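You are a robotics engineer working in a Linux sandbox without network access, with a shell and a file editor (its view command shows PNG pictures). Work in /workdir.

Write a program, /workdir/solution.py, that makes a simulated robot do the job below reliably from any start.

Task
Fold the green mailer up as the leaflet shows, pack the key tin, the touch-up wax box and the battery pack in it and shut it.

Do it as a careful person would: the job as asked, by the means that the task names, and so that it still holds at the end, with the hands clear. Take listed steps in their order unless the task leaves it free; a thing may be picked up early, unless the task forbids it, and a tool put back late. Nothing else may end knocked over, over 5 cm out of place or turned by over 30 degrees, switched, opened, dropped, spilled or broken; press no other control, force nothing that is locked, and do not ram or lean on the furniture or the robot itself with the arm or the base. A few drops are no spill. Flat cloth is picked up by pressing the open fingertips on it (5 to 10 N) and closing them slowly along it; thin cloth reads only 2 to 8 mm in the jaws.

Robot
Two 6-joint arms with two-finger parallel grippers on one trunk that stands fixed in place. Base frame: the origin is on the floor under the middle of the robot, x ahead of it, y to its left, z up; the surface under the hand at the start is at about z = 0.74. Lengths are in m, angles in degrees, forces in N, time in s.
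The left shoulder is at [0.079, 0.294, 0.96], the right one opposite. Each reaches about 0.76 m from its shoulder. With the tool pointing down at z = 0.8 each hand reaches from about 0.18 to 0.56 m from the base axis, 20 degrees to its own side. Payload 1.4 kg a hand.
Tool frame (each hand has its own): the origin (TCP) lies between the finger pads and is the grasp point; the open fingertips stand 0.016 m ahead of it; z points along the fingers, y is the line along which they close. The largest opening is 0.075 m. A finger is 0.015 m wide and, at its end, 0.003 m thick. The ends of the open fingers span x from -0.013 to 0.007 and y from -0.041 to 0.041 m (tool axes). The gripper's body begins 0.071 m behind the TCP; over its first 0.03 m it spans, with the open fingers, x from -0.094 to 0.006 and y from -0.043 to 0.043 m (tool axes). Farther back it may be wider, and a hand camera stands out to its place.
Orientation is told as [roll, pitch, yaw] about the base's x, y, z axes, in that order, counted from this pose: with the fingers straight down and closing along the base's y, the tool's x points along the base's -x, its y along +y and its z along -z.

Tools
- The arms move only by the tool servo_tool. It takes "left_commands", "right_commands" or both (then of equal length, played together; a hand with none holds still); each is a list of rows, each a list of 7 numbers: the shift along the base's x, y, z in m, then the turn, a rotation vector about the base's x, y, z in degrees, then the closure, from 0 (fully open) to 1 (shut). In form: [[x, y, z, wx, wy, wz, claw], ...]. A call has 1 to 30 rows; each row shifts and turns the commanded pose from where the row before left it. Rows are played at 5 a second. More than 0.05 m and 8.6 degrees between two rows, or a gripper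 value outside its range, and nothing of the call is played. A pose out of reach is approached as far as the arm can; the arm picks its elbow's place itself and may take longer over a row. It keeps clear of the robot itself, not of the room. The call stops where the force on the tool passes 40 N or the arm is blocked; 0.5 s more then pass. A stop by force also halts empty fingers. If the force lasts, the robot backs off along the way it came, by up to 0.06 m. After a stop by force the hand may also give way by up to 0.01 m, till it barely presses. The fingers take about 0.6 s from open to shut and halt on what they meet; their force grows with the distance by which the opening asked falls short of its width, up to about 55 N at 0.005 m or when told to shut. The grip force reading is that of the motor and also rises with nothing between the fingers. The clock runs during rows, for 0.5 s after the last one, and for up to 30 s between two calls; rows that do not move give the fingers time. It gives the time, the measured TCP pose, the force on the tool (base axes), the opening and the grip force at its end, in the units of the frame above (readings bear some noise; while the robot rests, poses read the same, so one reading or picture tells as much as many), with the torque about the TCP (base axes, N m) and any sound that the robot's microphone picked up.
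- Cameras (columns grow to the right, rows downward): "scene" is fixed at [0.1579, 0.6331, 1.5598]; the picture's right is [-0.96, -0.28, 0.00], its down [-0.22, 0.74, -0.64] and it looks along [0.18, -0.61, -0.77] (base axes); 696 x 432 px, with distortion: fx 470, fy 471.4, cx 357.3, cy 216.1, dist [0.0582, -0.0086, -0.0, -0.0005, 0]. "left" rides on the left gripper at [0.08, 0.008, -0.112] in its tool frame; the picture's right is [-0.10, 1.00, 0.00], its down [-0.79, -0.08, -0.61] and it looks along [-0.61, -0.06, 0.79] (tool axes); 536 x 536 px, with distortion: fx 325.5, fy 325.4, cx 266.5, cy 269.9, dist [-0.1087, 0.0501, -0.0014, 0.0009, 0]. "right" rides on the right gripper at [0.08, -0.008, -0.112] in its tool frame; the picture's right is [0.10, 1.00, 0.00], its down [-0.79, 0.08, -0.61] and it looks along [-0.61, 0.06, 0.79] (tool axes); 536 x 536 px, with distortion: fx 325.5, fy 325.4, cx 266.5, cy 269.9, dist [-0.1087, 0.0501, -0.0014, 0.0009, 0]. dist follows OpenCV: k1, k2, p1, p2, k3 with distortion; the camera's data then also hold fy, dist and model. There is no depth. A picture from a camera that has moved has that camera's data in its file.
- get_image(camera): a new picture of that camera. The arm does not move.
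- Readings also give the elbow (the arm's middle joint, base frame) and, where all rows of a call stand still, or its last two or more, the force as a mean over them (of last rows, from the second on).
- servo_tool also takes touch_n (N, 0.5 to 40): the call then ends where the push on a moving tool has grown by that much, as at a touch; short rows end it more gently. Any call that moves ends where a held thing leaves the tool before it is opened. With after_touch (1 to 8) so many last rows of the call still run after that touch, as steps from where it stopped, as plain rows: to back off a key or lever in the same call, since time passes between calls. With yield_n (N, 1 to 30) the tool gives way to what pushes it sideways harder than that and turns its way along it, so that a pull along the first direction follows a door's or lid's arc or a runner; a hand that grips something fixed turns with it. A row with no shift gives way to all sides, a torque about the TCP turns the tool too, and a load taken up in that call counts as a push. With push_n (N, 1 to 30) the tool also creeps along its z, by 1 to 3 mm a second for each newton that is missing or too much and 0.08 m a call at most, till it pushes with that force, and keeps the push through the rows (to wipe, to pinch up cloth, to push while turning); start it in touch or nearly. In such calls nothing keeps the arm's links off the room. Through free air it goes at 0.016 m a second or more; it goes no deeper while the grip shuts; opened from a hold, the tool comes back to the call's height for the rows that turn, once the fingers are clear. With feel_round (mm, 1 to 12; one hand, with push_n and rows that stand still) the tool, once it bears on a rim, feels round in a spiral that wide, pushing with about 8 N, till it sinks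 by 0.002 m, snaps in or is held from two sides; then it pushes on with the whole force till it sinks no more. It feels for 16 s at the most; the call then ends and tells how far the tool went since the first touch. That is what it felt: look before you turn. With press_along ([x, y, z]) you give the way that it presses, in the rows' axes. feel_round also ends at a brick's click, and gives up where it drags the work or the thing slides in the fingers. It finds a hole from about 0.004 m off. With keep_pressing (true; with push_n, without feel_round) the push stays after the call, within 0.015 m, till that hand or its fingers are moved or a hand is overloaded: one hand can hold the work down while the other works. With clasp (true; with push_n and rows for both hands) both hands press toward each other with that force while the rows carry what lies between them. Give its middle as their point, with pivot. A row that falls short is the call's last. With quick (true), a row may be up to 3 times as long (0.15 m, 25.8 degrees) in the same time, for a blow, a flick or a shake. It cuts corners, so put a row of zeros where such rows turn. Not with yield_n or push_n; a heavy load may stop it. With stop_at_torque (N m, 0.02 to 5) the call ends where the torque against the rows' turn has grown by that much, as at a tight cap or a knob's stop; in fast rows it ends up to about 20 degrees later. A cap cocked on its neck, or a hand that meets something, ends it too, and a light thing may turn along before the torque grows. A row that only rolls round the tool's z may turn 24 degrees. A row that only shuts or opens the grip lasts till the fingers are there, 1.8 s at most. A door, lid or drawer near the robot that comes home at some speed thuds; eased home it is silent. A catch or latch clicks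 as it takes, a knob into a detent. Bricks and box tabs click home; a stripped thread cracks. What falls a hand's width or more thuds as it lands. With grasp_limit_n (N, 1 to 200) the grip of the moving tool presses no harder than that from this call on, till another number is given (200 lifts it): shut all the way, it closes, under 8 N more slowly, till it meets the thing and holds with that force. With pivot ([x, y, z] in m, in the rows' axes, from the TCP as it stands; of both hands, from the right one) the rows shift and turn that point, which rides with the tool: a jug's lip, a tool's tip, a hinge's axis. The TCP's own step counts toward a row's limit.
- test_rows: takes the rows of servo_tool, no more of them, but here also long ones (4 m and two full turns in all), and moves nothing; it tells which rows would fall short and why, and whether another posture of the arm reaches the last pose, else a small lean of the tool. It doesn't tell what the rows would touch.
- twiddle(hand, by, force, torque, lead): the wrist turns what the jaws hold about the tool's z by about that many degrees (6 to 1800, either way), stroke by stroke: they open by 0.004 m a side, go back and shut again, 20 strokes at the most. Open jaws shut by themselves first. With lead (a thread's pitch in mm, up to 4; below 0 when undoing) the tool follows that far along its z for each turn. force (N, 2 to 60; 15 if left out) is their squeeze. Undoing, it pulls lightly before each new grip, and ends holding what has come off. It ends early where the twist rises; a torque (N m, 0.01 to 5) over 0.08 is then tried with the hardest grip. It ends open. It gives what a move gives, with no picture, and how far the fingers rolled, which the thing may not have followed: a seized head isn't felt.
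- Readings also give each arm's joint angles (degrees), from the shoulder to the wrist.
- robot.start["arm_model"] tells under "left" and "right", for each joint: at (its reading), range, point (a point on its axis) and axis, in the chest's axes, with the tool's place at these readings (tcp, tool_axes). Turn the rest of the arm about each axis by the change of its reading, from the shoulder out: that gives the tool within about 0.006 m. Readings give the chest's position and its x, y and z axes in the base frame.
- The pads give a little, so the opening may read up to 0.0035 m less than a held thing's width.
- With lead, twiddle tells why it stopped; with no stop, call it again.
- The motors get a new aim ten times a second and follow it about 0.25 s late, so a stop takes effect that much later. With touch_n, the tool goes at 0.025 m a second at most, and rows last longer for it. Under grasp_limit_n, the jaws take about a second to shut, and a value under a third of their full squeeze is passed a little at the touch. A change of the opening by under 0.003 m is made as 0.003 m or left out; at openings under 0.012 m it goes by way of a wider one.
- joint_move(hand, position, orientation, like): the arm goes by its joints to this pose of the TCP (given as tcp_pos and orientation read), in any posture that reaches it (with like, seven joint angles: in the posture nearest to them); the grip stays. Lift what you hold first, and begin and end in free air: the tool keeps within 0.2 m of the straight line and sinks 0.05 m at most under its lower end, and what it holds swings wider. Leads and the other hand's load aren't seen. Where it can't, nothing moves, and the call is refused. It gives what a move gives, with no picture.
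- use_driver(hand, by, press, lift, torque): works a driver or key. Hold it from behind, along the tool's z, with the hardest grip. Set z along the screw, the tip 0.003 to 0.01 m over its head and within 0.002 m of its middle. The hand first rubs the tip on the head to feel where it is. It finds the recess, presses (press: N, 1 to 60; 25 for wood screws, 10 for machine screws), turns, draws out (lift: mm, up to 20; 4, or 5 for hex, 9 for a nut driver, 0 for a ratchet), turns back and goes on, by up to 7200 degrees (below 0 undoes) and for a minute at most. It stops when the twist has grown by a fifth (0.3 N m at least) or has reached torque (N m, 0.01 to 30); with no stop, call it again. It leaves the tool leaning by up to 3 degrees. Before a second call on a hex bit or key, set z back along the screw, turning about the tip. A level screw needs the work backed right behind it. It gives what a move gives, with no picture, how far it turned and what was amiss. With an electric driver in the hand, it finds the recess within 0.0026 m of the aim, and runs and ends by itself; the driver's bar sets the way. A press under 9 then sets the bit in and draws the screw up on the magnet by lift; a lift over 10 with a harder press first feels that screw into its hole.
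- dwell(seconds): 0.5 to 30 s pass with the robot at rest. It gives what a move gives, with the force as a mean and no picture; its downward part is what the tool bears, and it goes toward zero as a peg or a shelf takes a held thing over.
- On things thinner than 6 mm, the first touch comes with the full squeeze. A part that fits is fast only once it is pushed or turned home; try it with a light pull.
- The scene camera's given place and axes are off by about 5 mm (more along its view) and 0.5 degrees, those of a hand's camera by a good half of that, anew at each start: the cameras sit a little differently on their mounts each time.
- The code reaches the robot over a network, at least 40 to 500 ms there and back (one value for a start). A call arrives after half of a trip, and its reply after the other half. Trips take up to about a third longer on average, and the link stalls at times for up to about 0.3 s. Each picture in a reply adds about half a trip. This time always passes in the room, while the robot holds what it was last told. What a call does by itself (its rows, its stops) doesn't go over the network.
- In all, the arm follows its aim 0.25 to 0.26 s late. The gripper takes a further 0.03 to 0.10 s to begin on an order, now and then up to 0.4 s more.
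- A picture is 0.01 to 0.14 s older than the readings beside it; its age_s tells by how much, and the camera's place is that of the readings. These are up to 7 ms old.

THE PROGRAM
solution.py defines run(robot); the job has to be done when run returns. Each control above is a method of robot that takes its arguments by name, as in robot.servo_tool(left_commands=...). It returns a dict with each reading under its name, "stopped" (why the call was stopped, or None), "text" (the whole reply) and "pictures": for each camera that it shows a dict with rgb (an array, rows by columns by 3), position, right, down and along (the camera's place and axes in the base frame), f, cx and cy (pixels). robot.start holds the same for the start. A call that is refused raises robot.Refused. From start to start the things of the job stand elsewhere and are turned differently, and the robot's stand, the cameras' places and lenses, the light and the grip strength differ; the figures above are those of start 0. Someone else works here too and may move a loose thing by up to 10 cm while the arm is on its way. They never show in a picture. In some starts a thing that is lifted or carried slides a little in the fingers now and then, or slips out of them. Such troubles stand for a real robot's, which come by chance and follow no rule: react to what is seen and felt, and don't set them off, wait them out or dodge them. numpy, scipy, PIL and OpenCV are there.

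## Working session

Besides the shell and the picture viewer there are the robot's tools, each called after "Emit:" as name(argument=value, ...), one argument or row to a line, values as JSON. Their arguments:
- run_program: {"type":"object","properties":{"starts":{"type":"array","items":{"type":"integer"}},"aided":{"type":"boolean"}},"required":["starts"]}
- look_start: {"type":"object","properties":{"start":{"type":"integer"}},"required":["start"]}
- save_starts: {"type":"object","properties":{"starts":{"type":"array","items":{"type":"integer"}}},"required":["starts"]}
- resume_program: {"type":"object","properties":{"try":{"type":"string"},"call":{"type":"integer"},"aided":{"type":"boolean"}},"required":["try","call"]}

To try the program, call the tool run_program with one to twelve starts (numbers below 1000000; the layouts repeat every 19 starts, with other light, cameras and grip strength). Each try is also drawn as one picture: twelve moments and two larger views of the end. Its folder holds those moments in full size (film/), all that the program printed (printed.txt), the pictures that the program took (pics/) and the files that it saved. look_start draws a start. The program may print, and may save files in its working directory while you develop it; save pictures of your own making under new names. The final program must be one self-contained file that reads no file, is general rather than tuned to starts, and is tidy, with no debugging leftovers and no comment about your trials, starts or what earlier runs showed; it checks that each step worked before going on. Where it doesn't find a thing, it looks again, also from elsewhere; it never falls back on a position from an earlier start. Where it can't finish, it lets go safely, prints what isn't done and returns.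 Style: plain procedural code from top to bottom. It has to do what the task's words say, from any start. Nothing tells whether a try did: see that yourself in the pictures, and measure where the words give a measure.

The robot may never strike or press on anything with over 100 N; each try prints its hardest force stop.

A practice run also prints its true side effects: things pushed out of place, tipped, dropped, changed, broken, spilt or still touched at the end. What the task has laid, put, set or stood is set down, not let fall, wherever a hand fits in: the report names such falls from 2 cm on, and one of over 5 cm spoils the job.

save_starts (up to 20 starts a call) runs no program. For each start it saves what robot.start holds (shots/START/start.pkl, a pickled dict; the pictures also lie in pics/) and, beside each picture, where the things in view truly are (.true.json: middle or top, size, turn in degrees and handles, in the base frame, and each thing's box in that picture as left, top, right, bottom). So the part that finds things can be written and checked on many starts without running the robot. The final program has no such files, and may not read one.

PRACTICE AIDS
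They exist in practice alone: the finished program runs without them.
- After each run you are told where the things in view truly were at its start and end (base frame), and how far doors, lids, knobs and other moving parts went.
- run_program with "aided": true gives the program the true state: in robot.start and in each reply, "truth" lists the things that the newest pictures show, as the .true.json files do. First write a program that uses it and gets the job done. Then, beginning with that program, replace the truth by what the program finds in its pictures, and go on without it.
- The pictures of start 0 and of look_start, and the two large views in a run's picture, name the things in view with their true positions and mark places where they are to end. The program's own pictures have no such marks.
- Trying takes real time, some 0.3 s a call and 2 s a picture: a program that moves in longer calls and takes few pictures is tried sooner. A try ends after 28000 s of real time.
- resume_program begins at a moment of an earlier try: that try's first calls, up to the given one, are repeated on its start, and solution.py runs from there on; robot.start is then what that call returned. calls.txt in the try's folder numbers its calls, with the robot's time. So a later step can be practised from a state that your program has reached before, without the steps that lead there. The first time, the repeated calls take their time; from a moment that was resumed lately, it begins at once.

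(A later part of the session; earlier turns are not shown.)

```bash
cd /workdir/src; cat d_motion.py e_find.py
```

```text
# ---------------------------------------------------------------- moving

STIFFNESS = vec(5200, 5200, 4000, 330, 300, 170)


def begin(robot):
    S.robot, S.reply = robot, robot.start
    S.aim = {h: read_pose(robot.start, h) for h in HANDS}
    S.gap = {h: OPENING for h in HANDS}
    S.clicks, S.carried, S.pressed_home = 0, None, False
    begin_estimate()


def pad(sign, gap):
    """The end of one finger's pad, in the tool's frame."""
    return vec(0, sign * gap / 2, 16)


def at(point, R, tip=TIP):
    """The TCP pose that puts a point of the tool at a point of the mailer's frame."""
    origin, axes = mailer_frame()
    return origin + axes @ (np.asarray(point, float) - R @ tip), axes @ R


def pushing(h, point, R, force, tip=TIP):
    """The pose to ask of the soft joints, so that the tool stands at the point and pushes with this force."""
    p, R = at(point, R, tip)
    q, spare = arm_angles(h, p, R)
    if spare < -3:
        raise Trouble("a place is out of the %s hand's reach" % h)
    _, _, points, axes = arm_chain(h, q)
    return arm_pose(h, q + np.cross(axes, p + R @ tip - points) @ mailer_frame()[1] @ force / STIFFNESS)


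def reached(h, p, R):
    """Where the tool truly is when it reads this pose."""
    q = arm_angles(h, p, R)[0]
    return arm_pose(h, q + joint_error(h, q))


def true_pose(h):
    return reached(h, *read_pose(S.reply, h))


def tip_place(h, tip=TIP):
    """Where a point of the tool is, in the mailer's frame."""
    p, R = true_pose(h)
    return in_mailer_frame(p + R @ tip)


def aim_for(h, pose):
    q = arm_angles(h, *pose)[0]
    q, spare = arm_angles(h, *arm_pose(h, q - joint_error(h, q)))
    if spare < 0.5 or arm_angles(h, *pose)[1] < -3:
        raise Trouble("a place is out of the %s hand's reach" % h)
    return arm_pose(h, q)


def ease(h, pose, gap=OPENING):
    """How far a pose is from the end of the arm's range, and from the plate on the robot's chest."""
    q, spare = arm_angles(h, *pose)
    points = np.vstack(arm_parts(h, q, gap)[:5])
    plate = np.hypot(np.maximum(points[:, 0] - 165, 0), np.maximum(np.abs(points[:, 2] - 822) - 23, 0)).min()
    return min(spare, plate - 22)


def leaned(h, pose, tip=TIP):
    """The pose with the tool leaning about its tip, as far as the arm needs to reach there with ease."""
    p, R = pose
    point = p + R @ tip
    axis = unit(np.cross(point - [60, 300 * SIDE[h], 0], [0, 0, 1]))
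    for lean in range(0, 70, 3):
        tilted = turn(axis * lean) @ R
        if arm_angles(h, point - tilted @ tip, tilted)[1] > 9:
            return point - tilted @ tip, tilted
    return pose


def line(h, poses, step=30.0):
    """Rows along straight lines through the poses. A pose may carry the jaws' gap as a third item."""
    rows = [(*S.aim[h], S.gap[h])]
    for pose in poses:
        rows += steps(rows[-1], (*aim_for(h, pose[:2]), pose[2] if len(pose) > 2 else rows[-1][2]), step)
    return rows[1:]


def arc(h, poses, gap=None):
    """Rows along which all joints turn evenly from pose to pose. The jaws shut at once, but open late."""
    angles, path = [arm_angles(h, *pose)[0] for pose in [S.aim[h]] + [aim_for(h, pose) for pose in poses]], []
    for q0, q1 in zip(angles, angles[1:]):
        fine = [arm_pose(h, q0 + (q1 - q0) * k / 8) for k in range(9)]
        count = int(8 * max(max(np.linalg.norm(a[0] - b[0]) / 40, np.linalg.norm(turn_of(a[1] @ b[1].T)) / 8)
                            for a, b in zip(fine, fine[1:]))) + 1
        path += [arm_pose(h, q0 + (q1 - q0) * k / count) for k in range(1, count + 1)]
    gap = S.gap[h] if gap is None else gap
    return [(*pose, gap if 2 * k >= len(path) else min(gap, S.gap[h])) for k, pose in enumerate(path, 1)]


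def clearances(h, rows):
    """About how far the hand and the arm are from the standing parts of the mailer, at each of these true poses."""
    frames = list(panel_frames(S.x).values())
    card = np.vstack([card_points(S.x, 16)] + [t + MARK_AT[MARK_PANEL == i][::2] @ R[:, :2].T for i, (t, R) in enumerate(frames)])
    card, room = card[card[:, 2] > TABLE + 12], []
    for p, R, gap in rows:
        hulls = [ConvexHull(part).equations for part in arm_parts(h, arm_angles(h, p, R)[0], gap)[:7]]
        room.append(min((card @ faces[:, :3].T + faces[:, 3]).max(1).min(initial=99) for faces in hulls))
    return np.array(room)


def free_way(h, pose, gap=None):
    """Rows through free air to the pose, by a detour where the direct way would come too near the mailer."""
    ways = []
    for detour in ([], [rest_pose(h)], [far_pose(h)]):
        rows = arc(h, detour + [pose], gap)
        room = clearances(h, [(*reached(h, p, R), width) for p, R, width in rows])
        nearness = (np.maximum(22 - room, 0) ** 2).sum() / 20
        ways.append((len(rows) + nearness, rows))
        if nearness < 2:
            break
    return min(ways, key=lambda way: way[0])[1]


def steps(start, end, step=45.0, swivel=8.0):
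    """Rows along the straight line between two poses with their gaps."""
    (p0, R0, gap0), (p1, R1, gap1) = start, end
    w = turn_of(R1 @ R0.T)
    count = int(max(np.linalg.norm(p1 - p0) / step, np.linalg.norm(w) / swivel)) + 1
    return [(p0 + (p1 - p0) * k, turn(w * k) @ R0, gap0 + (gap1 - gap0) * k) for k in np.arange(1, count + 1) / count]


def play(paths, **options):
    """Plays rows for one hand or both. Tells whether all of them were played. Card that slips between the
    jaws stops a call like a lost thing; unless a thing is carried, the rows then go on."""
    while any(paths.values()):
        count, commands = min(30, max(len(rows) for rows in paths.values())), {}
        for h, rows in paths.items():
            commands[h + "_commands"] = []
            for p1, R1, gap in (rows + [rows[-1]] * count)[:count]:
                p0, R0 = S.aim[h]
                row = [*(p1 - p0) / 1000, *turn_of(R1 @ R0.T), np.clip(1 - gap / OPENING, 0, 1)]
                commands[h + "_commands"].append([float(value) for value in row])
                S.aim[h], S.gap[h] = (p1, R1), gap
        S.reply = S.robot.servo_tool(**commands, **options)
        stop = S.reply["stopped"] or ""
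        S.clicks += str(S.reply.get("heard")).count("click")
        if stop or any("out of reach" in key for key in S.reply):
            for h in HANDS if "force" in stop else paths:
                S.aim[h] = read_pose(S.reply, h)
            if "left the tool" not in stop or S.carried:
                return False
            row = re.search(r"row (\d+)", stop)
            done = int(row.group(1)) - 1 if row else count - 1
            paths = {h: rows[min(done, len(rows) - 1):] for h, rows in paths.items()}
            paths = {h: steps((*S.aim[h], rows[0][2]), rows[0]) + rows[1:] for h, rows in paths.items()}
        elif all(len(rows) <= count for rows in paths.values()):
            break
        else:
            paths = {h: rows[min(count, len(rows) - 1):] for h, rows in paths.items()}
    return True


def move(paths, **options):
    if not play(paths, **options):
        raise Trouble("a hand was stopped on its way")


def glide(h, poses, step=30.0):
    move({h: line(h, poses, step)})


def push(h, poses, step):
    """Like glide, where a stop by force is no harm. Tells whether the hand got to the end."""
    return play({h: line(h, poses, step)})


def travel(poses, gap=None, **options):
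    """Moves through free air. A hand that is stopped or falls short tries once more; if the other hand is in its
    way and idle, that one makes room first."""
    for near_enough in (9, 22):
        play({h: free_way(h, pose, gap) for h, pose in poses.items()}, **options)
        if all(np.linalg.norm(read_pose(S.reply, h)[0] - aim_for(h, pose)[0]) < near_enough for h, pose in poses.items()):
            return
        S.aim.update({h: read_pose(S.reply, h) for h in poses})
        for h in HANDS:
            if h not in poses and "other arm" in S.reply["text"] and S.gap[h] == OPENING and tip_place(h)[2] > 120:
                play({h: free_way(h, far_pose(h))})
    raise Trouble("a hand was stopped on its way")


def swing(h, pose, gap=None):
    travel({h: pose}, gap, grasp_limit_n=200)


def set_gap(h, gap, **options):
    play({h: [(*S.aim[h], gap)]}, **options)


def sided(h, R):
    """A pose of the left hand, as it is for the left hand or mirrored for the right one."""
    mirror = np.diag([1.0, SIDE[h], 1.0])
    return mirror @ R @ mirror


def far_pose(h):
    """A pose in which the arm leaves the scene camera a free view."""
    return (vec(225, 530, 990), rz(25) @ DOWN) if h == "left" else (vec(290, -420, 960), rz(10) @ DOWN)


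def rest_pose(h, back=0.0):
    """A pose above the mailer from which the hand's camera sees all of it; drawn back, it also stands lower."""
    x = max(np.clip(S.x[0] - 45, 300, 400) - 0.7 * back, 262)
    return vec(x, np.clip(S.x[1], -100, 100) + 125 * SIDE[h], 990 - back), sided(h, rz(-30) @ ry(-15 - back / 5) @ DOWN)


# ---------------------------------------------------------------- finding the mailer, the hands and the things

def placed(points, places):
    """The points of a body that lies on the table, for each of these places (x, y and yaw)."""
    c, s = np.cos(places[:, 2:] * RAD), np.sin(places[:, 2:] * RAD)
    x, y, z = np.moveaxis(points, -1, 0)
    return np.stack([places[:, :1] + c * x - s * y, places[:, 1:2] + s * x + c * y, TABLE + z + 0 * c], -1)


def shown_at(shots, images, points):
    """Sums over the pictures of the values at the points, and of how well the points are in view."""
    total = cover = 0
    for shot, image in zip(shots, images):
        camera = camera_of(shot, S.x)
        rays, pixels = points - camera[0], project(shot, camera, points)
        clear = sample(shot.clear, pixels) * (rays @ camera[1][:, 2] > 0.6 * np.linalg.norm(rays, axis=-1))
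        total, cover = total + sample(image, pixels) * clear, cover + clear
    return total, cover


def best_place(score, middle, spread, count):
    """Searches ever more narrowly for the place with the highest score."""
    rng = np.random.default_rng(0)
    tries = middle + rng.uniform(-1, 1, (count, 3)) * spread
    for step in (12, 7, 4, 2, 1, 0):
        scores = score(tries)
        best = tries[np.argsort(-scores)[:12]]
        tries = np.vstack([best, best[rng.integers(12, size=250)] + rng.normal(0, step, (250, 3))])
    return best[0], scores.max()


def match_mailer(shots, middle, spread):
    """The place at which the panels whose angles are known cover the most green, and how well they do."""
    points = in_mailer_frame(card_points(S.x, 27, ~CARRIES[unsure_hinges(20)].any(0)))

    def score(places):
        total, cover = shown_at(shots, [2 * shot.green - 1 for shot in shots], placed(points, places))
        return (total / np.maximum(cover, 1)).mean(1)

    return best_place(score, middle, spread, 8000)


def side_view(h, x, y, yaw, pitch):
    return leaned(h, (vec(x, y * SIDE[h], 965), sided(h, rz(yaw) @ ry(-pitch) @ DOWN)))


def wide_views():
    """Ever new pictures of the table: the scene with the arms out of the way, then from the hands."""
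    travel({h: far_pose(h) for h in HANDS}, OPENING)
    S.views = [take("scene")]
    yield S.views[-1:]
    for view in ((430, 260, -25, 10), (270, 320, -10, 0), (520, 200, 10, 10), (310, 120, -15, 3), (560, 220, -25, 10)):
        travel({h: side_view(h, *view) for h in HANDS})
        S.views += [take(h) for h in HANDS]
        yield S.views[-2:]


def find_mailer(middle, spread):
    for _ in wide_views():
        S.x[PLACE], share = match_mailer(S.views, middle, spread)
        may_have_moved(12, 4)
        if share > 0.6 and track(S.views[:1] + S.views[1:][-2:], 0.45):
            return
    raise Trouble("finding the mailer")


def look_from_above(twice=False):
    """Looks with both hands; twice, from two places, shows a wall that the first look sees edge-on."""
    shots = []
    for back in (85, 0) if twice else (0,):
        travel({h: rest_pose(h, back) for h in HANDS}, OPENING)
        shots += [take(h) for h in HANDS]
    return track(shots, 0.45)


def survey(*unsure):
    """Looks at the mailer with both hands, and searches for it if it isn't where it should be.
    The hinges that are named may stand at any angle."""
    expect("base", 0, 0)
    may_have_moved(3, 1)
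    may_have_bent(2, *NAMES[1:])
    may_have_bent(40, *unsure)
    if look_from_above(bool(unsure)):
        return
    for doubt in (0, 12):
        may_have_bent(doubt, *NAMES[1:])
        find_mailer(S.x[PLACE].copy(), vec(150, 150, 50))
        may_have_bent(40, *unsure)
        if look_from_above(True):
            return
    raise Trouble("making out the mailer's shape")


def find_fingertips(shot):
    """Corrects the camera's place on its mount from where the open fingertips show against the green card."""
    h = shot.name
    p, R = arm_pose(h, shot.q[h] + joint_error(h, shot.q[h]))
    camera, rows, misses = camera_of(shot, S.x), [], []
    for s in (1, -1):
        tip = p + R @ [6, s * (shot.gap[h] / 2 + 2), 16]
        pixel = project(shot, camera, tip)
        along = unit(pixel - project(shot, camera, tip - R @ [0, 5 * s * 0.3, 5]))
        a, b = np.meshgrid(np.arange(-26, 18, 0.25), np.arange(-22, 22, 0.25), indexing="ij")
        window = pixel + a[..., None] * along + b[..., None] * vec(along[1], -along[0])
        excess = sample(shot.excess, window)
        card = np.median(excess[-20:])
        labels = ndimage.label(excess < (card + np.percentile(excess[:40], 10)) / 2)[0]
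        finger = labels == np.argmax(np.bincount(labels[0], minlength=2)[1:]) + 1
        if np.median(sample(shot.green, window)[-20:]) < 0.8 or not finger.any() or a[finger].max() > 16:
            return False
        seen = window[finger & (a > a[finger].max() - 2)].mean(0)
        slopes = np.stack([project(shot, camera, tip + 0.1 * e) - pixel for e in np.eye(3)], -1) * 10
        J = np.zeros((2, len(S.x)))
        J[:, MOUNT[h]] = -np.hstack([slopes, np.cross(tip, slopes)]) @ camera[2][MOUNT[h]].T
        rows.append(J)
        misses.append(seen - pixel)
    correct(np.vstack(rows), np.concatenate(misses), 0.7)
    return True


def learn_arm(h):
    """Looks at the flat blank from several postures, which shows the errors of the arm's readings."""
    s = SIDE[h]
    middle = vec(np.clip(S.x[0], 300, 390), S.x[1], TABLE)
    swing(OTHER[h], far_pose(OTHER[h]))
    for shift, R in (((20, 80, 170), rz(-30) @ ry(-5)), ((0, 80, 120), rz(-80) @ ry(-5)),
                     ((30, 60, 130), rz(-50) @ ry(5) @ rx(-20)), ((10, 60, 100), rz(-50) @ ry(-20) @ rx(15)),
                     ((40, 30, 100), rz(10))):
        swing(h, leaned(h, (middle + vec(*shift) * [1, s, 1], sided(h, R @ DOWN))), OPENING)
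        look(h)
    for x in (0, 15, 30):
        swing(h, leaned(h, (vec(np.clip(S.x[0], 285, 420) + x, S.x[1], TABLE + 60), sided(h, rz(-20) @ ry(-8) @ DOWN))))
        shot = take(h)
        found = find_fingertips(shot)
        track([shot], 0.33)
        if found:
            break


def find_table(shots):
    """Finds the table's near, right and left edges: its top is light, and the floor round it is dark."""
    xs, ys = np.arange(100, 620, 8.0), np.arange(-520, 520, 8.0)
    points = block(xs, ys, (TABLE,))
    x, y, _ = in_mailer_frame(points).T
    total = cover = 0
    for shot in shots:
        (light, seen), (green, _) = (shown_at([shot], [image], points) for image in (shot.rgb[..., 0], shot.green))
        bare = (x > 0) & (np.abs(y) < 300) & (seen > 0.9) & (green < 0.1)
        if bare.sum() > 100:
            top = np.clip(6 * (light / np.percentile(light[bare], 70) - 0.5), -1, 1)
            total, cover = total + np.where(green > 0.5, 1, top) * (seen > 0.9), cover + (seen > 0.9)
    votes = (total / np.maximum(cover, 1) - 0.3).reshape(len(xs), len(ys))
    sums = votes[::-1].cumsum(0)[::-1].cumsum(1)
    near, right, left = np.unravel_index((sums[:, None] - sums[..., None]).argmax(), (len(xs), len(ys), len(ys)))
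    S.table = SimpleNamespace(near=xs[near] - 4, right=ys[right] + 4, left=ys[left] + 4)


def table_margin(points):
    x, y = points[..., 0], points[..., 1]
    return np.minimum(x - S.table.near, np.minimum(y - S.table.right, S.table.left - y))


def thing_colours(shot):
    """How much more red, and how much more yellow, each pixel is than the table."""
    logs = np.log(shot.rgb + 14)
    tints = np.stack([logs[..., 0] - logs[..., 1], logs[..., 1] - logs[..., 2]], -1)
    table = (shot.clear > 0) & (shot.green < 0.2) & (shot.rgb[..., 1] > 50) & (shot.rgb[..., 1] < 235)
    a, b = np.moveaxis(tints - (np.median(tints[table], axis=0) if table.any() else 0), -1, 0)
    maps = {"red": np.clip((a - b - 0.06) / 0.11, 0, 1) * (a > -0.12),
            "yellow": np.clip((b - np.abs(a) - 0.06) / 0.14, 0, 1) * (1 - shot.green)}
    return {colour: ndimage.grey_closing(image.astype(np.float32), 7 if shot.name in HANDS else 3) for colour, image in maps.items()}


def match_outline(shot, image, size, middle):
    """The place near the middle at which a block of this size covers the colour best, and how well it does.
    Its sides count for much, since glare can hide the colour of its top."""
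    half, share = vec(*size[:2]) / 2, np.linspace(-0.85, 0.85, 6)
    out = np.repeat([[1, 0], [-1, 0], [0, 1], [0, -1]], len(share), 0)
    edge = out + np.abs(out[:, ::-1]) * np.tile(share, 4)[:, None]
    rim, length, camera = edge * half, np.abs(out[:, ::-1]) @ half, camera_of(shot, S.x)

    def score(places):
        sums = np.zeros((3, 2, len(places)))
        eye = camera[0] - placed(np.c_[rim, 0 * length], places)
        yaw = np.arctan2(out[:, 1], out[:, 0]) + places[:, 2:] * RAD
        facing = (np.cos(yaw) * eye[..., 0] + np.sin(yaw) * eye[..., 1]) / np.linalg.norm(eye, axis=-1)
        side, top = np.clip(4 * facing - 0.5, 0, 1) * length / 20, size[2] + 0 * facing
        for part, ring, height, weight in (
                (0, rim, top / 4, side), (0, rim, top * 0.7, side), (1, rim / 2, top, 1), (1, rim - 2.5 * out, top, 1),
                (2, rim + 3 * out, top * (facing < 0), 1), (2, rim + 9 * out, top * (facing < 0), 1)):
            points = placed(np.dstack([np.broadcast_to(ring, (*yaw.shape, 2)), height]), places)
            sums[part] += (np.array(shown_at([shot], [image], points)) * weight).sum(2)
        sides, top, around = sums[:, 0] / np.maximum(sums[:, 1], [[6], [36], [24]])
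        sides = np.where(sums[0, 1] < 6, np.maximum(sides, top), sides)
        return 0.45 * sides + 0.55 * top - 1.5 * around

    return best_place(score, vec(*middle, 0), vec(16, 16, 90), 700)


def spot_thing(shot, thing, middle, reach, enough):
    """Looks round the middle for the thing's colour, and takes the patch that has its outline rather than that
    of another thing. Gives how well it matches, or 0 if none matches well enough."""
    image = thing_colours(shot)[thing.colour]
    grid = np.stack(np.meshgrid(*(np.arange(m - reach, m + reach + 1, 5.0) for m in middle[:2]), TABLE + 10), -1)[:, :, 0]
    colour = shown_at([shot], [image], grid)[0]
    patches = ndimage.gaussian_filter(colour, 2.5) - ndimage.gaussian_filter(colour, 7)
    patches *= (patches == ndimage.maximum_filter(patches, 7)) & (np.abs(grid[..., 0] - 470) < 290) & (np.abs(grid[..., 1]) < 480)
    best = 0
    for i in np.argsort(-patches.ravel())[:min(4, (patches > 0.08).sum())]:
        fits = [(*match_outline(shot, image, size, grid.reshape(-1, 3)[i, :2]), size, other)
                for other in S.things if other.colour == thing.colour for size in other.ways_to_lie]
        place, score, size, which = max(fits, key=lambda fit: fit[1] - 0.004 * fit[2][2])
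        note(thing, fits)
        if which is thing and score > max(best, enough):
            best, thing.place, thing.size = score, place, size
    return best


def find_things(things):
    """Searches the table till each of these things has shown clearly. The mailer may hide them in part."""
    best = np.full(len(things), 0.55)
    for shots in wide_views():
        for shot in shots:
            shot = SimpleNamespace(**{**vars(shot), "clear": shot.clear * (shot.green < 0.9)})
            best = np.maximum(best, [spot_thing(shot, thing, vec(450, 0), 480, score) for thing, score in zip(things, best)])
        if best.min() > 0.85:
            return
    if best.min() == 0.55:
        raise Trouble("finding the %s" % things[best.argmin()].name)
```

```bash
cd /workdir/src; cat f_fold.py
```

```text
# ---------------------------------------------------------------- folding

PALM = vec(6, 0, -71)


def spot(h, x, y, z):
    """A point for the left hand, as it is for the left hand or mirrored for the right one."""
    return vec(x, y * SIDE[h], z)


def slide(h, points, R, tip=TIP, step=30.0):
    glide(h, [at(point, R, tip) for point in points], step)


def hover(h, point, R):
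    """Brings the shut fingers over a point of the mailer. Gives the tool axes, leaned as far as the arm needs."""
    R = mailer_frame()[1].T @ leaned(h, at(point, R))[1]
    swing(h, at(point + vec(-30, 0, 95), R), 0)
    return R


def press(h, point, R, force):
    point = vec(*point[:2], CARD + 3)
    glide(h, [at(point + vec(-14, 0, 37), R), at(point + 9 * UP, R)]
          + [pushing(h, point, R, -UP * force * k) for k in (0, 0.15, 0.4, 0.7, 1)], 20)
    say(h)
    if tip_place(h)[2] > 22:
        raise Trouble("the %s hand could not press the mailer down" % h)
    may_have_moved(3, 1)


def hold(h, point, R, force=22.0):
    """Presses the mailer onto the table with the shut fingers."""
    R = hover(h, point, R)
    confirm(h)
    press(h, point, R, force)
    return R


def ease_off(h, *shifts):
    """Takes the push off the tool and moves it on by these shifts in the mailer's frame."""
    p, R = true_pose(h)
    glide(h, [(p, R)] + [(p + mailer_frame()[1] @ shift, R) for shift in shifts], 20)


def back_out(h, distance=90.0):
    p, R = true_pose(h)
    glide(h, [(p + 2 * UP, R), (p + 10 * UP - distance * R[:, 2], R)], 25)


def slide_blank(goal):
    """Slides the flat blank to the goal under the fingers of both hands, which lean the way that they go."""
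    start, force = S.x[PLACE].copy(), 10
    points = {h: spot(h, np.clip(365 - (start[0] + goal[0]) / 2, -40, 95), 80, CARD + 3) for h in HANDS}
    ways = {h: unit(np.diff(placed(points[h][None], np.array([start, goal])), axis=0)[0, 0]) for h in HANDS}
    axes = {h: hold(h, points[h], turn(9 * np.cross(UP, ways[h] @ rz(start[2]))) @ upright(h, 0, 4), force) for h in HANDS}

    def pose(h, ahead=0):
        return pushing(h, points[h] + ahead, axes[h], force * (0.55 * ways[h] @ mailer_frame()[1] - UP))

    poses = {h: [] for h in HANDS}
    for k in np.linspace(0, 1, 9)[1:]:
        S.x[PLACE] = start + (goal - start) * k
        for h in HANDS:
            poses[h].append(pose(h))
    if play({h: line(h, poses[h], 60) for h in HANDS}):
        say('left'); say('right')
        play({h: line(h, [pose(h, np.clip(points[h] - tip_place(h), -20, 20) * [1, 1, 0])], 5) for h in HANDS})
    say('left'); say('right')
    left, right = (tip_place(h) - points[h] for h in HANDS)
    S.x[PLACE] += *(mailer_frame()[1] @ (left + right) / 2)[:2], (right - left)[0] / 160 / RAD
    move({h: line(h, [true_pose(h), (true_pose(h)[0] + 70 * UP, true_pose(h)[1])]) for h in HANDS})
    may_have_moved(15, 5)


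def pry(h, edge, out, length, R, finger, top, preload=25.0, gap=46.0):
    """Presses one pad against the edge of a flat panel and carries the edge up by friction, which leaves the
    panel standing open a little."""
    tip = pad(finger, gap)
    swing(h, at(edge + 8 * out + 60 * UP, R, tip), gap)
    slide(h, [edge + 8 * out + 14 * UP], R, tip)
    may_have_moved(1.5, 0.5)
    confirm(h)
    slide(h, [edge + 5 * out + 5 * UP, edge + 5 * out - 4 * UP], R, tip, 5)
    say(h, tip)
    slide(h, [edge + out * (5 - (preload + 5) * k / 6) + UP * (k / 2 - 4) for k in range(1, 7)], R, tip)
    say(h, tip)
    path = [edge - out * preload + UP * z for z in np.arange(-0.3, 3.5, 0.7)]
    path += [edge + out * (length * (np.cos(a * RAD) - 1) - preload) + UP * length * np.sin(a * RAD)
             for a in np.linspace(6, top, 13)]
    slide(h, path, R, tip)
    say(h, tip); peek(h)
    ease_off(h, 0.6 * length * out - 0.1 * length * UP, 0.6 * length * out + 30 * UP)
    may_have_moved(5, 2)


def raise_handle(h):
    """Bends up the inner wall of one side, while the other hand holds the blank next to it."""
    swing(h, far_pose(h))
    hold(OTHER[h], spot(h, 16, 118, 0), sided(h, ry(-5) @ rx(40) @ DOWN), 15)
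    pry(h, spot(h, 0, 229.6, 0), spot(h, 0, 1, 0), 65, sided(h, rx(-16) @ DOWN), SIDE[h], 65)
    expect(h + " top", 2, 2)
    expect(h + " inner", 31, 4)
    back_out(OTHER[h])


def take_handle(h):
    """Stands the inner wall upright between the jaws and grips it."""
    R, outer = sided(h, rx(-25) @ DOWN), pad(SIDE[h], OPENING)
    end = on_panel(h + " inner", spot(h, 0, 229.6, 0))
    start = spot(h, 22, abs(end[1]) + 12, 0)
    swing(h, at(start + 80 * UP, R, outer), OPENING)
    confirm(h)
    slide(h, [start + 8 * UP], R, outer)
    glide(h, [(*at(spot(h, 22, y, z), R, pad(SIDE[h], gap)), gap) for y, z, gap in ((202, 9, 50), (178, 15, 10))], 8)
    set_gap(h, 0, grasp_limit_n=200)
    if S.reply[h + "_finger_gap"] < 0.001:
        raise Trouble("the side wall is not held")


def tilted(point, tilt, pivot=-122.0):
    """A point of the blank, when the blank is tilted up about a line across it."""
    return vec(pivot, 0, 0) + ry(-tilt) @ (point - vec(pivot, 0, 0))


def handle_pose(h, tilt, slope=65):
    """The hand's pose on the handle, for a tilt of the blank and a slope of the handle."""
    R = sided(h, rx(slope - 90) @ DOWN)
    return at(tilted(spot(h, 22, 166.5, 3) - 16 * R[:, 2], tilt), ry(-tilt) @ R)


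def move_by_handle(h, goal, tilt):
    """Slides the mailer to the goal by the gripped wall and tilts its far end up on the way."""
    start, poses = S.x[PLACE].copy(), []
    for k in np.linspace(0.1, 1, 10):
        S.x[PLACE] = start + (goal - start) * k
        poses.append(handle_pose(h, tilt * k ** 0.6))
    glide(h, poses, 12)


def drop_handle(h, tilt):
    p, R = handle_pose(h, tilt, 45)
    glide(h, [(p, R), (p, R, 20), (p - 15 * R[:, 2], R, 40), (p - 80 * R[:, 2], R)], 12)
    expect(h + " top", 2, 2)
    expect(h + " inner", 32, 3)


def lid_axes(h, point, slope):
    """Tool axes with which the flat side of the shut fingers lies under the lid."""
    spin = max(min(slope - 90, 0), -np.interp(point[2], (55, 115), (5, 65)))
    yaw, aside = np.interp(abs(point[1]), (90, 180), (5, 22)), np.interp(slope, (90, 122, 145), (75, 58, 34))
    return sided(h, rz(yaw) @ rx(-aside) @ DOWN @ rz(spin))


def lid_pose(h, point, slope):
    return at(point, lid_axes(h, point, slope))


def polar(h, hinge, slope, radius, y):
    """A point at this slope and distance from a hinge across the blank."""
    return spot(h, hinge + radius * np.cos(slope * RAD), y, HALF_CARD + radius * np.sin(slope * RAD))


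def across(h, back, aside):
    """Tool axes with the jaws closing along the mailer's x, leaning toward the robot and to the hand's side."""
    return sided(h, ry(-back) @ rx(-aside) @ rz(-90) @ DOWN)


def prop_lid(h, goal):
    """Brings the blank to the goal and leaves it tilted, with its lid on the other hand's fingers."""
    o = OTHER[h]
    take_handle(h)
    move_by_handle(h, goal, 32)
    say(h); peek(h)
    if S.reply[h + "_finger_gap"] < 0.001:
        raise Trouble("the side wall is not held")
    swing(o, lid_pose(o, spot(o, 140, 182, 100), 90), 0)
    glide(o, [lid_pose(o, spot(o, x, y, z), 28) for x, y, z in ((142, 175, 72), (148, 68, 72), (135, 68, 115), (128, 68, 140))], 15)
    say(o); peek('scene')
    drop_handle(h, 32)
    S.x[PLACE] += -20, 0, -6 * SIDE[h]
    expect("base", 25, 2.5)
    may_have_moved(12, 4)


def crease_front(h):
    """Holds the front wall down while the other hand lifts all the rest."""
    o = OTHER[h]
    point = spot(h, -84, 30, 0)
    R = hover(h, point, across(h, 14, 12))
    confirm(h)
    expect("base", 0, 0)
    S.x[0] += 8
    press(h, point, R, 22)
    peek(h, 'scene')
    glide(o, [lid_pose(o, polar(o, -59, a, 235, 68), a + 10) for a in range(36, 85, 6)], 15)
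    say(o); peek('scene')
    glide(o, [lid_pose(o, polar(o, -59, a, 235, 68), a + 10) for a in range(78, 29, -6)], 20)
    back_out(h, 80)
    peek('scene')


def crease_moment(angle, rest=0.0):
    """What the crease of the front or back wall takes to be bent to an angle from where it rests, in N mm.
    Far over, the ears bear on the side walls and add to it."""
    return 10.5 * np.clip(angle - rest, 0, 20 + 0.38 * (angle - 20)) + np.interp(angle, (138, 150), (0, 250))


def press_base(h):
    """Presses the tilted base flat, which bends the back wall up over the other hand's fingers."""
    point = spot(h, -16, 45, 0)
    press(h, point, hover(h, point, across(h, 24, 20)), 22)
    may_have_moved(10, 3)
    expect("back", 52, 6)
    expect("front", 36, 4)
    expect("lid", 6, 4)
    expect(OTHER[h] + " wing", 10, 6)


def slope_of(h, hinge, tip=TIP):
    x, _, z = tip_place(h, tip)
    return np.arctan2(z - 7, x - hinge) / RAD


def sweep_lid(h, first, most, last):
    """Pushes the lid over the base from behind, and lets it come back. Far over, the fingers slide down
    to the back wall, which spares the lid's crease."""
    def pose(a, moment):
        radius = np.interp(a, (60, 105, 122, 138), (135, 120, 90, 52))
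        point = polar(h, 59, a + np.interp(a, (118, 138), (3, -6)), radius, 60)
        way = ry(-a) @ vec(-np.interp(a, (110, 125, 139, 147), (0, 0.6, 0.6, 0.3)), 0, 1)
        return pushing(h, point, lid_axes(h, point, a), way * moment / radius)

    done = push(h, [pose(a, crease_moment(a, first - 10)) for a in np.arange(most, first, -4)[::-1]], 14)
    say(h, tag=f'{slope_of(h, 59):.0f}'); peek('scene')
    if done and most > 140 and slope_of(h, 59) < most - 2:
        push(h, [pose(most, crease_moment(most) + 250)], 4)
        say(h, tag=f'{slope_of(h, 59):.0f}'); peek('scene')
    glide(h, [pose(a, 0.6 * crease_moment(a, 0.62 * (most - 20))) for a in np.arange(last, most, 7)[::-1]], 20)


def press_handle(h):
    R = sided(h, rx(-25) @ DOWN)
    glide(h, [pushing(h, spot(h, 22, 166.5, 3) - 16 * R[:, 2], R, -UP * force) for force in (0, 8, 16, 24)], 12)


def start_back(h, goal):
    """Bends the back wall half way up, and leaves the other hand's fingers behind the lid."""
    prop_lid(h, goal + [8, 6 * SIDE[h], 2 * SIDE[h]])
    crease_front(h)
    press_base(h)
    sweep_lid(OTHER[h], angle("back"), 102, 42)
    expect("back", 51, 6)
    expect("lid", 2, 3)
    back_out(h, 80)
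    may_have_moved(3, 1)
    confirm(h)


def fold_back(h, goal, most):
    """Sweeps the lid far over the base with the other hand, so that the back wall springs back to upright."""
    o = OTHER[h]
    if angle("back") < 30:
        start_back(h, goal)
    else:
        if not near(goal, 35, 12):
            take_handle(h)
            move_by_handle(h, goal, 0)
            drop_handle(h, 0)
            survey()
        behind = max(angle("back") - 20, 27)
        swing(o, lid_pose(o, polar(o, 59, behind, 135, 195), 90), 0)
        glide(o, [lid_pose(o, polar(o, 59, behind, 135, 60), behind)], 18)
    take_handle(h)
    press_handle(h)
    say(h); peek(h)
    sweep_lid(o, min(angle("back"), 60), most, 66)
    expect("back", 80, 5)
    expect("lid", 4, 6)
    expect(o + " wing", 3, 4)
    for side in HANDS:
        expect(side + " back ear", -12, 5)
    glide(o, [lid_pose(o, polar(o, 59, 62, 135, 195), 90)], 18)
    swing(o, far_pose(o))
    drop_handle(h, 0)
    may_have_moved(8, 3)


def fold_front(h, force):
    """Sweeps the front wall far over the base, so that it springs back to upright."""
    o, start, R, tip = OTHER[h], angle("front"), across(h, 20, 33), pad(-SIDE[h], 30)

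    def pose(a, moment, away=0.0):
        radius = 44
        point = polar(h, -59, 180 - a, radius, 42) if a > 70 else polar(h, -59, 180 - a, 63, 52) + 19 * R[:, 2]
        normal = vec(np.sin(a * RAD), 0, np.cos(a * RAD))
        return pushing(h, point - normal * HALF_CARD - vec(away, 0, 0), R, normal * moment / radius, tip)

    hold(o, spot(o, 25, 55, 0), across(o, 16, 30), 25)
    p, axes = pose(start, 0, 14)
    swing(h, (p + 60 * UP, axes), 30)
    confirm(h)
    if push(h, [pose(start, 0, 14)] + [pose(a, crease_moment(a, start)) for a in np.linspace(start, 153, 21)], 12):
        say(h, tip, f'{180 - slope_of(h, -59, tip):.0f}'); peek(h)
        push(h, [pose(158, force * 44)], 4)
    expect("front", 80, 5)
    may_have_bent(4, "back")
    for side in HANDS:
        expect(side + " front ear", -20, 5)
    say(h, tip, f'{180 - slope_of(h, -59, tip):.0f}'); peek(h)
    p, axes = pose(72, 0, 6)
    glide(h, [pose(a, 0.6 * crease_moment(a, 90)) for a in np.linspace(145, 80, 8)] + [(p, axes), (p + 60 * UP, axes)], 14)
    may_have_moved(8, 3)
    back_out(o)


def front_grip(h, above=0.0):
    return at(on_panel("front", spot(h, -101 - above, 42, 0)), across(h, np.clip(90 - angle("front"), 5, 22), 25))


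def shift_box(goal):
    """Slides the box to the goal by its standing front wall."""
    h = "left" if ease("left", front_grip("left")) > min(ease("right", front_grip("right")), 12) else "right"
    swing(h, front_grip(h, 75), 40)
    confirm(h)
    glide(h, [front_grip(h, 45), front_grip(h)], 20)
    set_gap(h, 0, grasp_limit_n=40)
    start, poses = S.x[PLACE].copy(), []
    for k in np.linspace(0, 1, 6):
        S.x[PLACE] = start + (goal - start) * k
        poses.append(front_grip(h))
    glide(h, poses, 12)
    say(h)
    let_go(h, 36, 70)
    may_have_moved(6, 2)


def upright(h, back=25.0, aside=0.0):
    """Tool axes with the jaws closing along the mailer's y, leaning away from the lid and to the hand's side."""
    return sided(h, rx(-aside) @ ry(-back) @ DOWN)


def is_locked(h):
    return angle(h + " outer") > 80


def fold_ears(h, most, enough):
    """Sweeps the two ears of one side far in, so that they spring back to about square. The finger's height
    keeps a loose wall short of upright meanwhile, or the ear would dig into the card below it."""
    loose = not is_locked(OTHER[h])
    for wall, s, back, aside in (("front", -1, 10, 36), ("back", 1, 20 if loose else 26, 51)):
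        ear = "%s %s ear" % (h, wall)
        if angle(ear) >= enough:
            continue

        def pose(e, force, slope, radius=45.0, away=0.0):
            angles = {ear: e, wall: slope}
            point, behind = (on_panel(ear, spot(h, s * 89, 95.1 + radius, -d - away), angles) for d in (7, 8))
            R = across(h, back, np.interp(e, (60, 115), (aside, 33)))
            return pushing(h, vec(*point[:2], max(point[2], 29)), R, (point - behind) * force)

        start, slope = min(angle(ear), 25), angle(wall)
        p, axes = pose(start, 0, slope, 75, 19 + 7 * s)
        swing(h, (p + 50 * UP, axes), 0)
        confirm(h)
        glide(h, [pose(start, 0, slope, 75, 19 + 7 * s), pose(start, 0, slope, 46, 18 + 5 * s)], 14)
        glide(h, [pose(e, np.interp(e - start, (0, 25), (0, 4)), np.interp(e, (20, 80), (87, 80)) if loose else slope)
                  for e in np.linspace(start, most, 15)], 12)
        say(h); peek(h)
        expect(ear, 75, 6)
        if loose:
            expect(wall, 73 - 5 * s, 6)
        p, axes = pose(62, 0, 84, 44, 6)
        glide(h, [pose(e, np.interp(e, (80, most), (0, 3)), 86) for e in np.linspace(most - 12, 72, 6)]
              + [(p, axes), (p + spot(h, -15, 20, 70), axes)], 14)
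        may_have_moved(3, 1)
        peek(h)


def press_ear(h, wall):
    """Grips an ear and presses it down, which stands its wall upright."""
    s, ear = 1 if wall == "back" else -1, "%s %s ear" % (h, wall)

    def pose(slope, force, e=86, back=0.0):
        R, angles = upright(h, 29 + s * (slope - 70) / 2, 4), {wall: slope, ear: e}
        return pushing(h, on_panel(ear, spot(h, s * 88, 139, 0), angles) - back * R[:, 2], R, -UP * force)

    start = angle(wall)
    glide(h, [(*pose(start, 0, 78, 55), 36), pose(start, 0, 78, 25), pose(start, 0, 80)], 20)
    set_gap(h, 0, grasp_limit_n=30)
    glide(h, [pose(a, force) for a, force in zip(np.linspace(start, 92, 5), (0, 3, 6, 9, 11))], 8)
    say(h); peek(h)


def let_go(h, gap=36.0, distance=50.0):
    p, R = true_pose(h)
    glide(h, [(p, R), (p, R, gap), (p, R), (p + distance * UP, R)], 25)


def roll_pose(h, y, z, roll, gap, inward=0.0, up=0.0):
    R = upright(h, np.interp(y, (100, 180), (42, 24)), roll)
    return (*pushing(h, spot(h, 24, y, z), R, spot(h, 0, -inward, up), pad(-SIDE[h], gap)), gap)


def raise_side(h):
    """Raises a side wall from under its outer crease and turns its inner half loosely over the ears."""
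    swing(h, roll_pose(h, 245, 75, 45, 0)[:2], 0)
    confirm(h)
    glide(h, [roll_pose(h, y, z, 45, 0) for y, z in ((243, 12), (190, 9), (178, 11))], 14)
    glide(h, [roll_pose(h, *row) for row in (
        (170, 30, 45, 0, 1, 1), (157, 51, 42, 0, 1, 1), (143, 67, 40, 20, 1, 1),
        (112, 86, 40, 60), (85, 98, 40, 75), (61, 99, 39, 75), (55, 84, 31, 62), (53, 66, 16, 54), (53, 58, 8, 50))], 8)


def squeeze(h, force):
    """Changes the force of a grip. The gripper leaves small changes out, so it may have to open a little first."""
    set_gap(h, 0, grasp_limit_n=force)
    if (S.reply[h + "_grasp_force"] > 22) != (force > 22):
        set_gap(h, S.reply[h + "_finger_gap"] * 1000 + 4)
        set_gap(h, 0, grasp_limit_n=force)


def lock_side(h):
    """Pinches the two halves of a side wall together and presses their ridge down with the gripper's palm,
    till the tabs click into their slots."""
    def palm(force):
        return push(h, [pushing(h, spot(h, -39, 95.5, 66), upright(h, 46), -UP * force, PALM)], 6)

    S.clicks = 0
    glide(h, [roll_pose(h, *row) for row in ((55, 48, 0, 46), (62, 38, 0, 39), (74, 31, 0, 28), (82, 28, 0, 22))], 5)
    say(h); peek(h)
    for forces in ((0, 14, 24, 31, 37), (31, 37, 43), (31, 37, 43), (37, 43, 49)):
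        squeeze(h, 200)
        say(h, tag='pinch'); peek(h)
        if S.reply[h + "_finger_gap"] < 0.0065:
            raise Trouble("the side wall has not come round its ears")
        squeeze(h, 7)
        for force in forces:
            if (S.clicks and force > 24) or not palm(force):
                break
            say(h, PALM); peek(h)
        if S.clicks:
            break
        palm(24)
    for name in ("outer", "top", "inner", "front ear", "back ear"):
        expect(h + " " + name, 90, 0.5)
    expect("front", 88.5, 1.2)
    expect("back", 89.5, 1.2)
    may_have_moved(4, 2)


def side_grip(h, force=0.0, above=0.0):
    return pushing(h, spot(h, 5, 95, 26 + above), upright(h, 28), -UP * force)


def hold_side(h):
    """Grips a locked side wall and presses it down."""
    swing(h, side_grip(h, above=80), 40)
    confirm(h)
    glide(h, [side_grip(h, above=55), side_grip(h)], 20)
    set_gap(h, 0, grasp_limit_n=40)
    glide(h, [side_grip(h, force) for force in (6, 14)], 10)


def roll_side(h):
    """Rolls a side wall over its ears and locks it. For the first side the other hand stands the end walls
    upright by their other ears; for the second the first side does."""
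    o = OTHER[h]
    first = not is_locked(o)
    if first:
        hold(o, spot(o, 0, 40, 0), upright(o, 25, 5))
    else:
        hold_side(o)
    raise_side(h)
    say(h); peek(h)
    if first:
        back_out(o, 100)
        press_ear(o, "front")
        let_go(o)
        press_ear(o, "back")
    lock_side(h)
    let_go(o, 36, 70)
    let_go(h, 36, 70)
```

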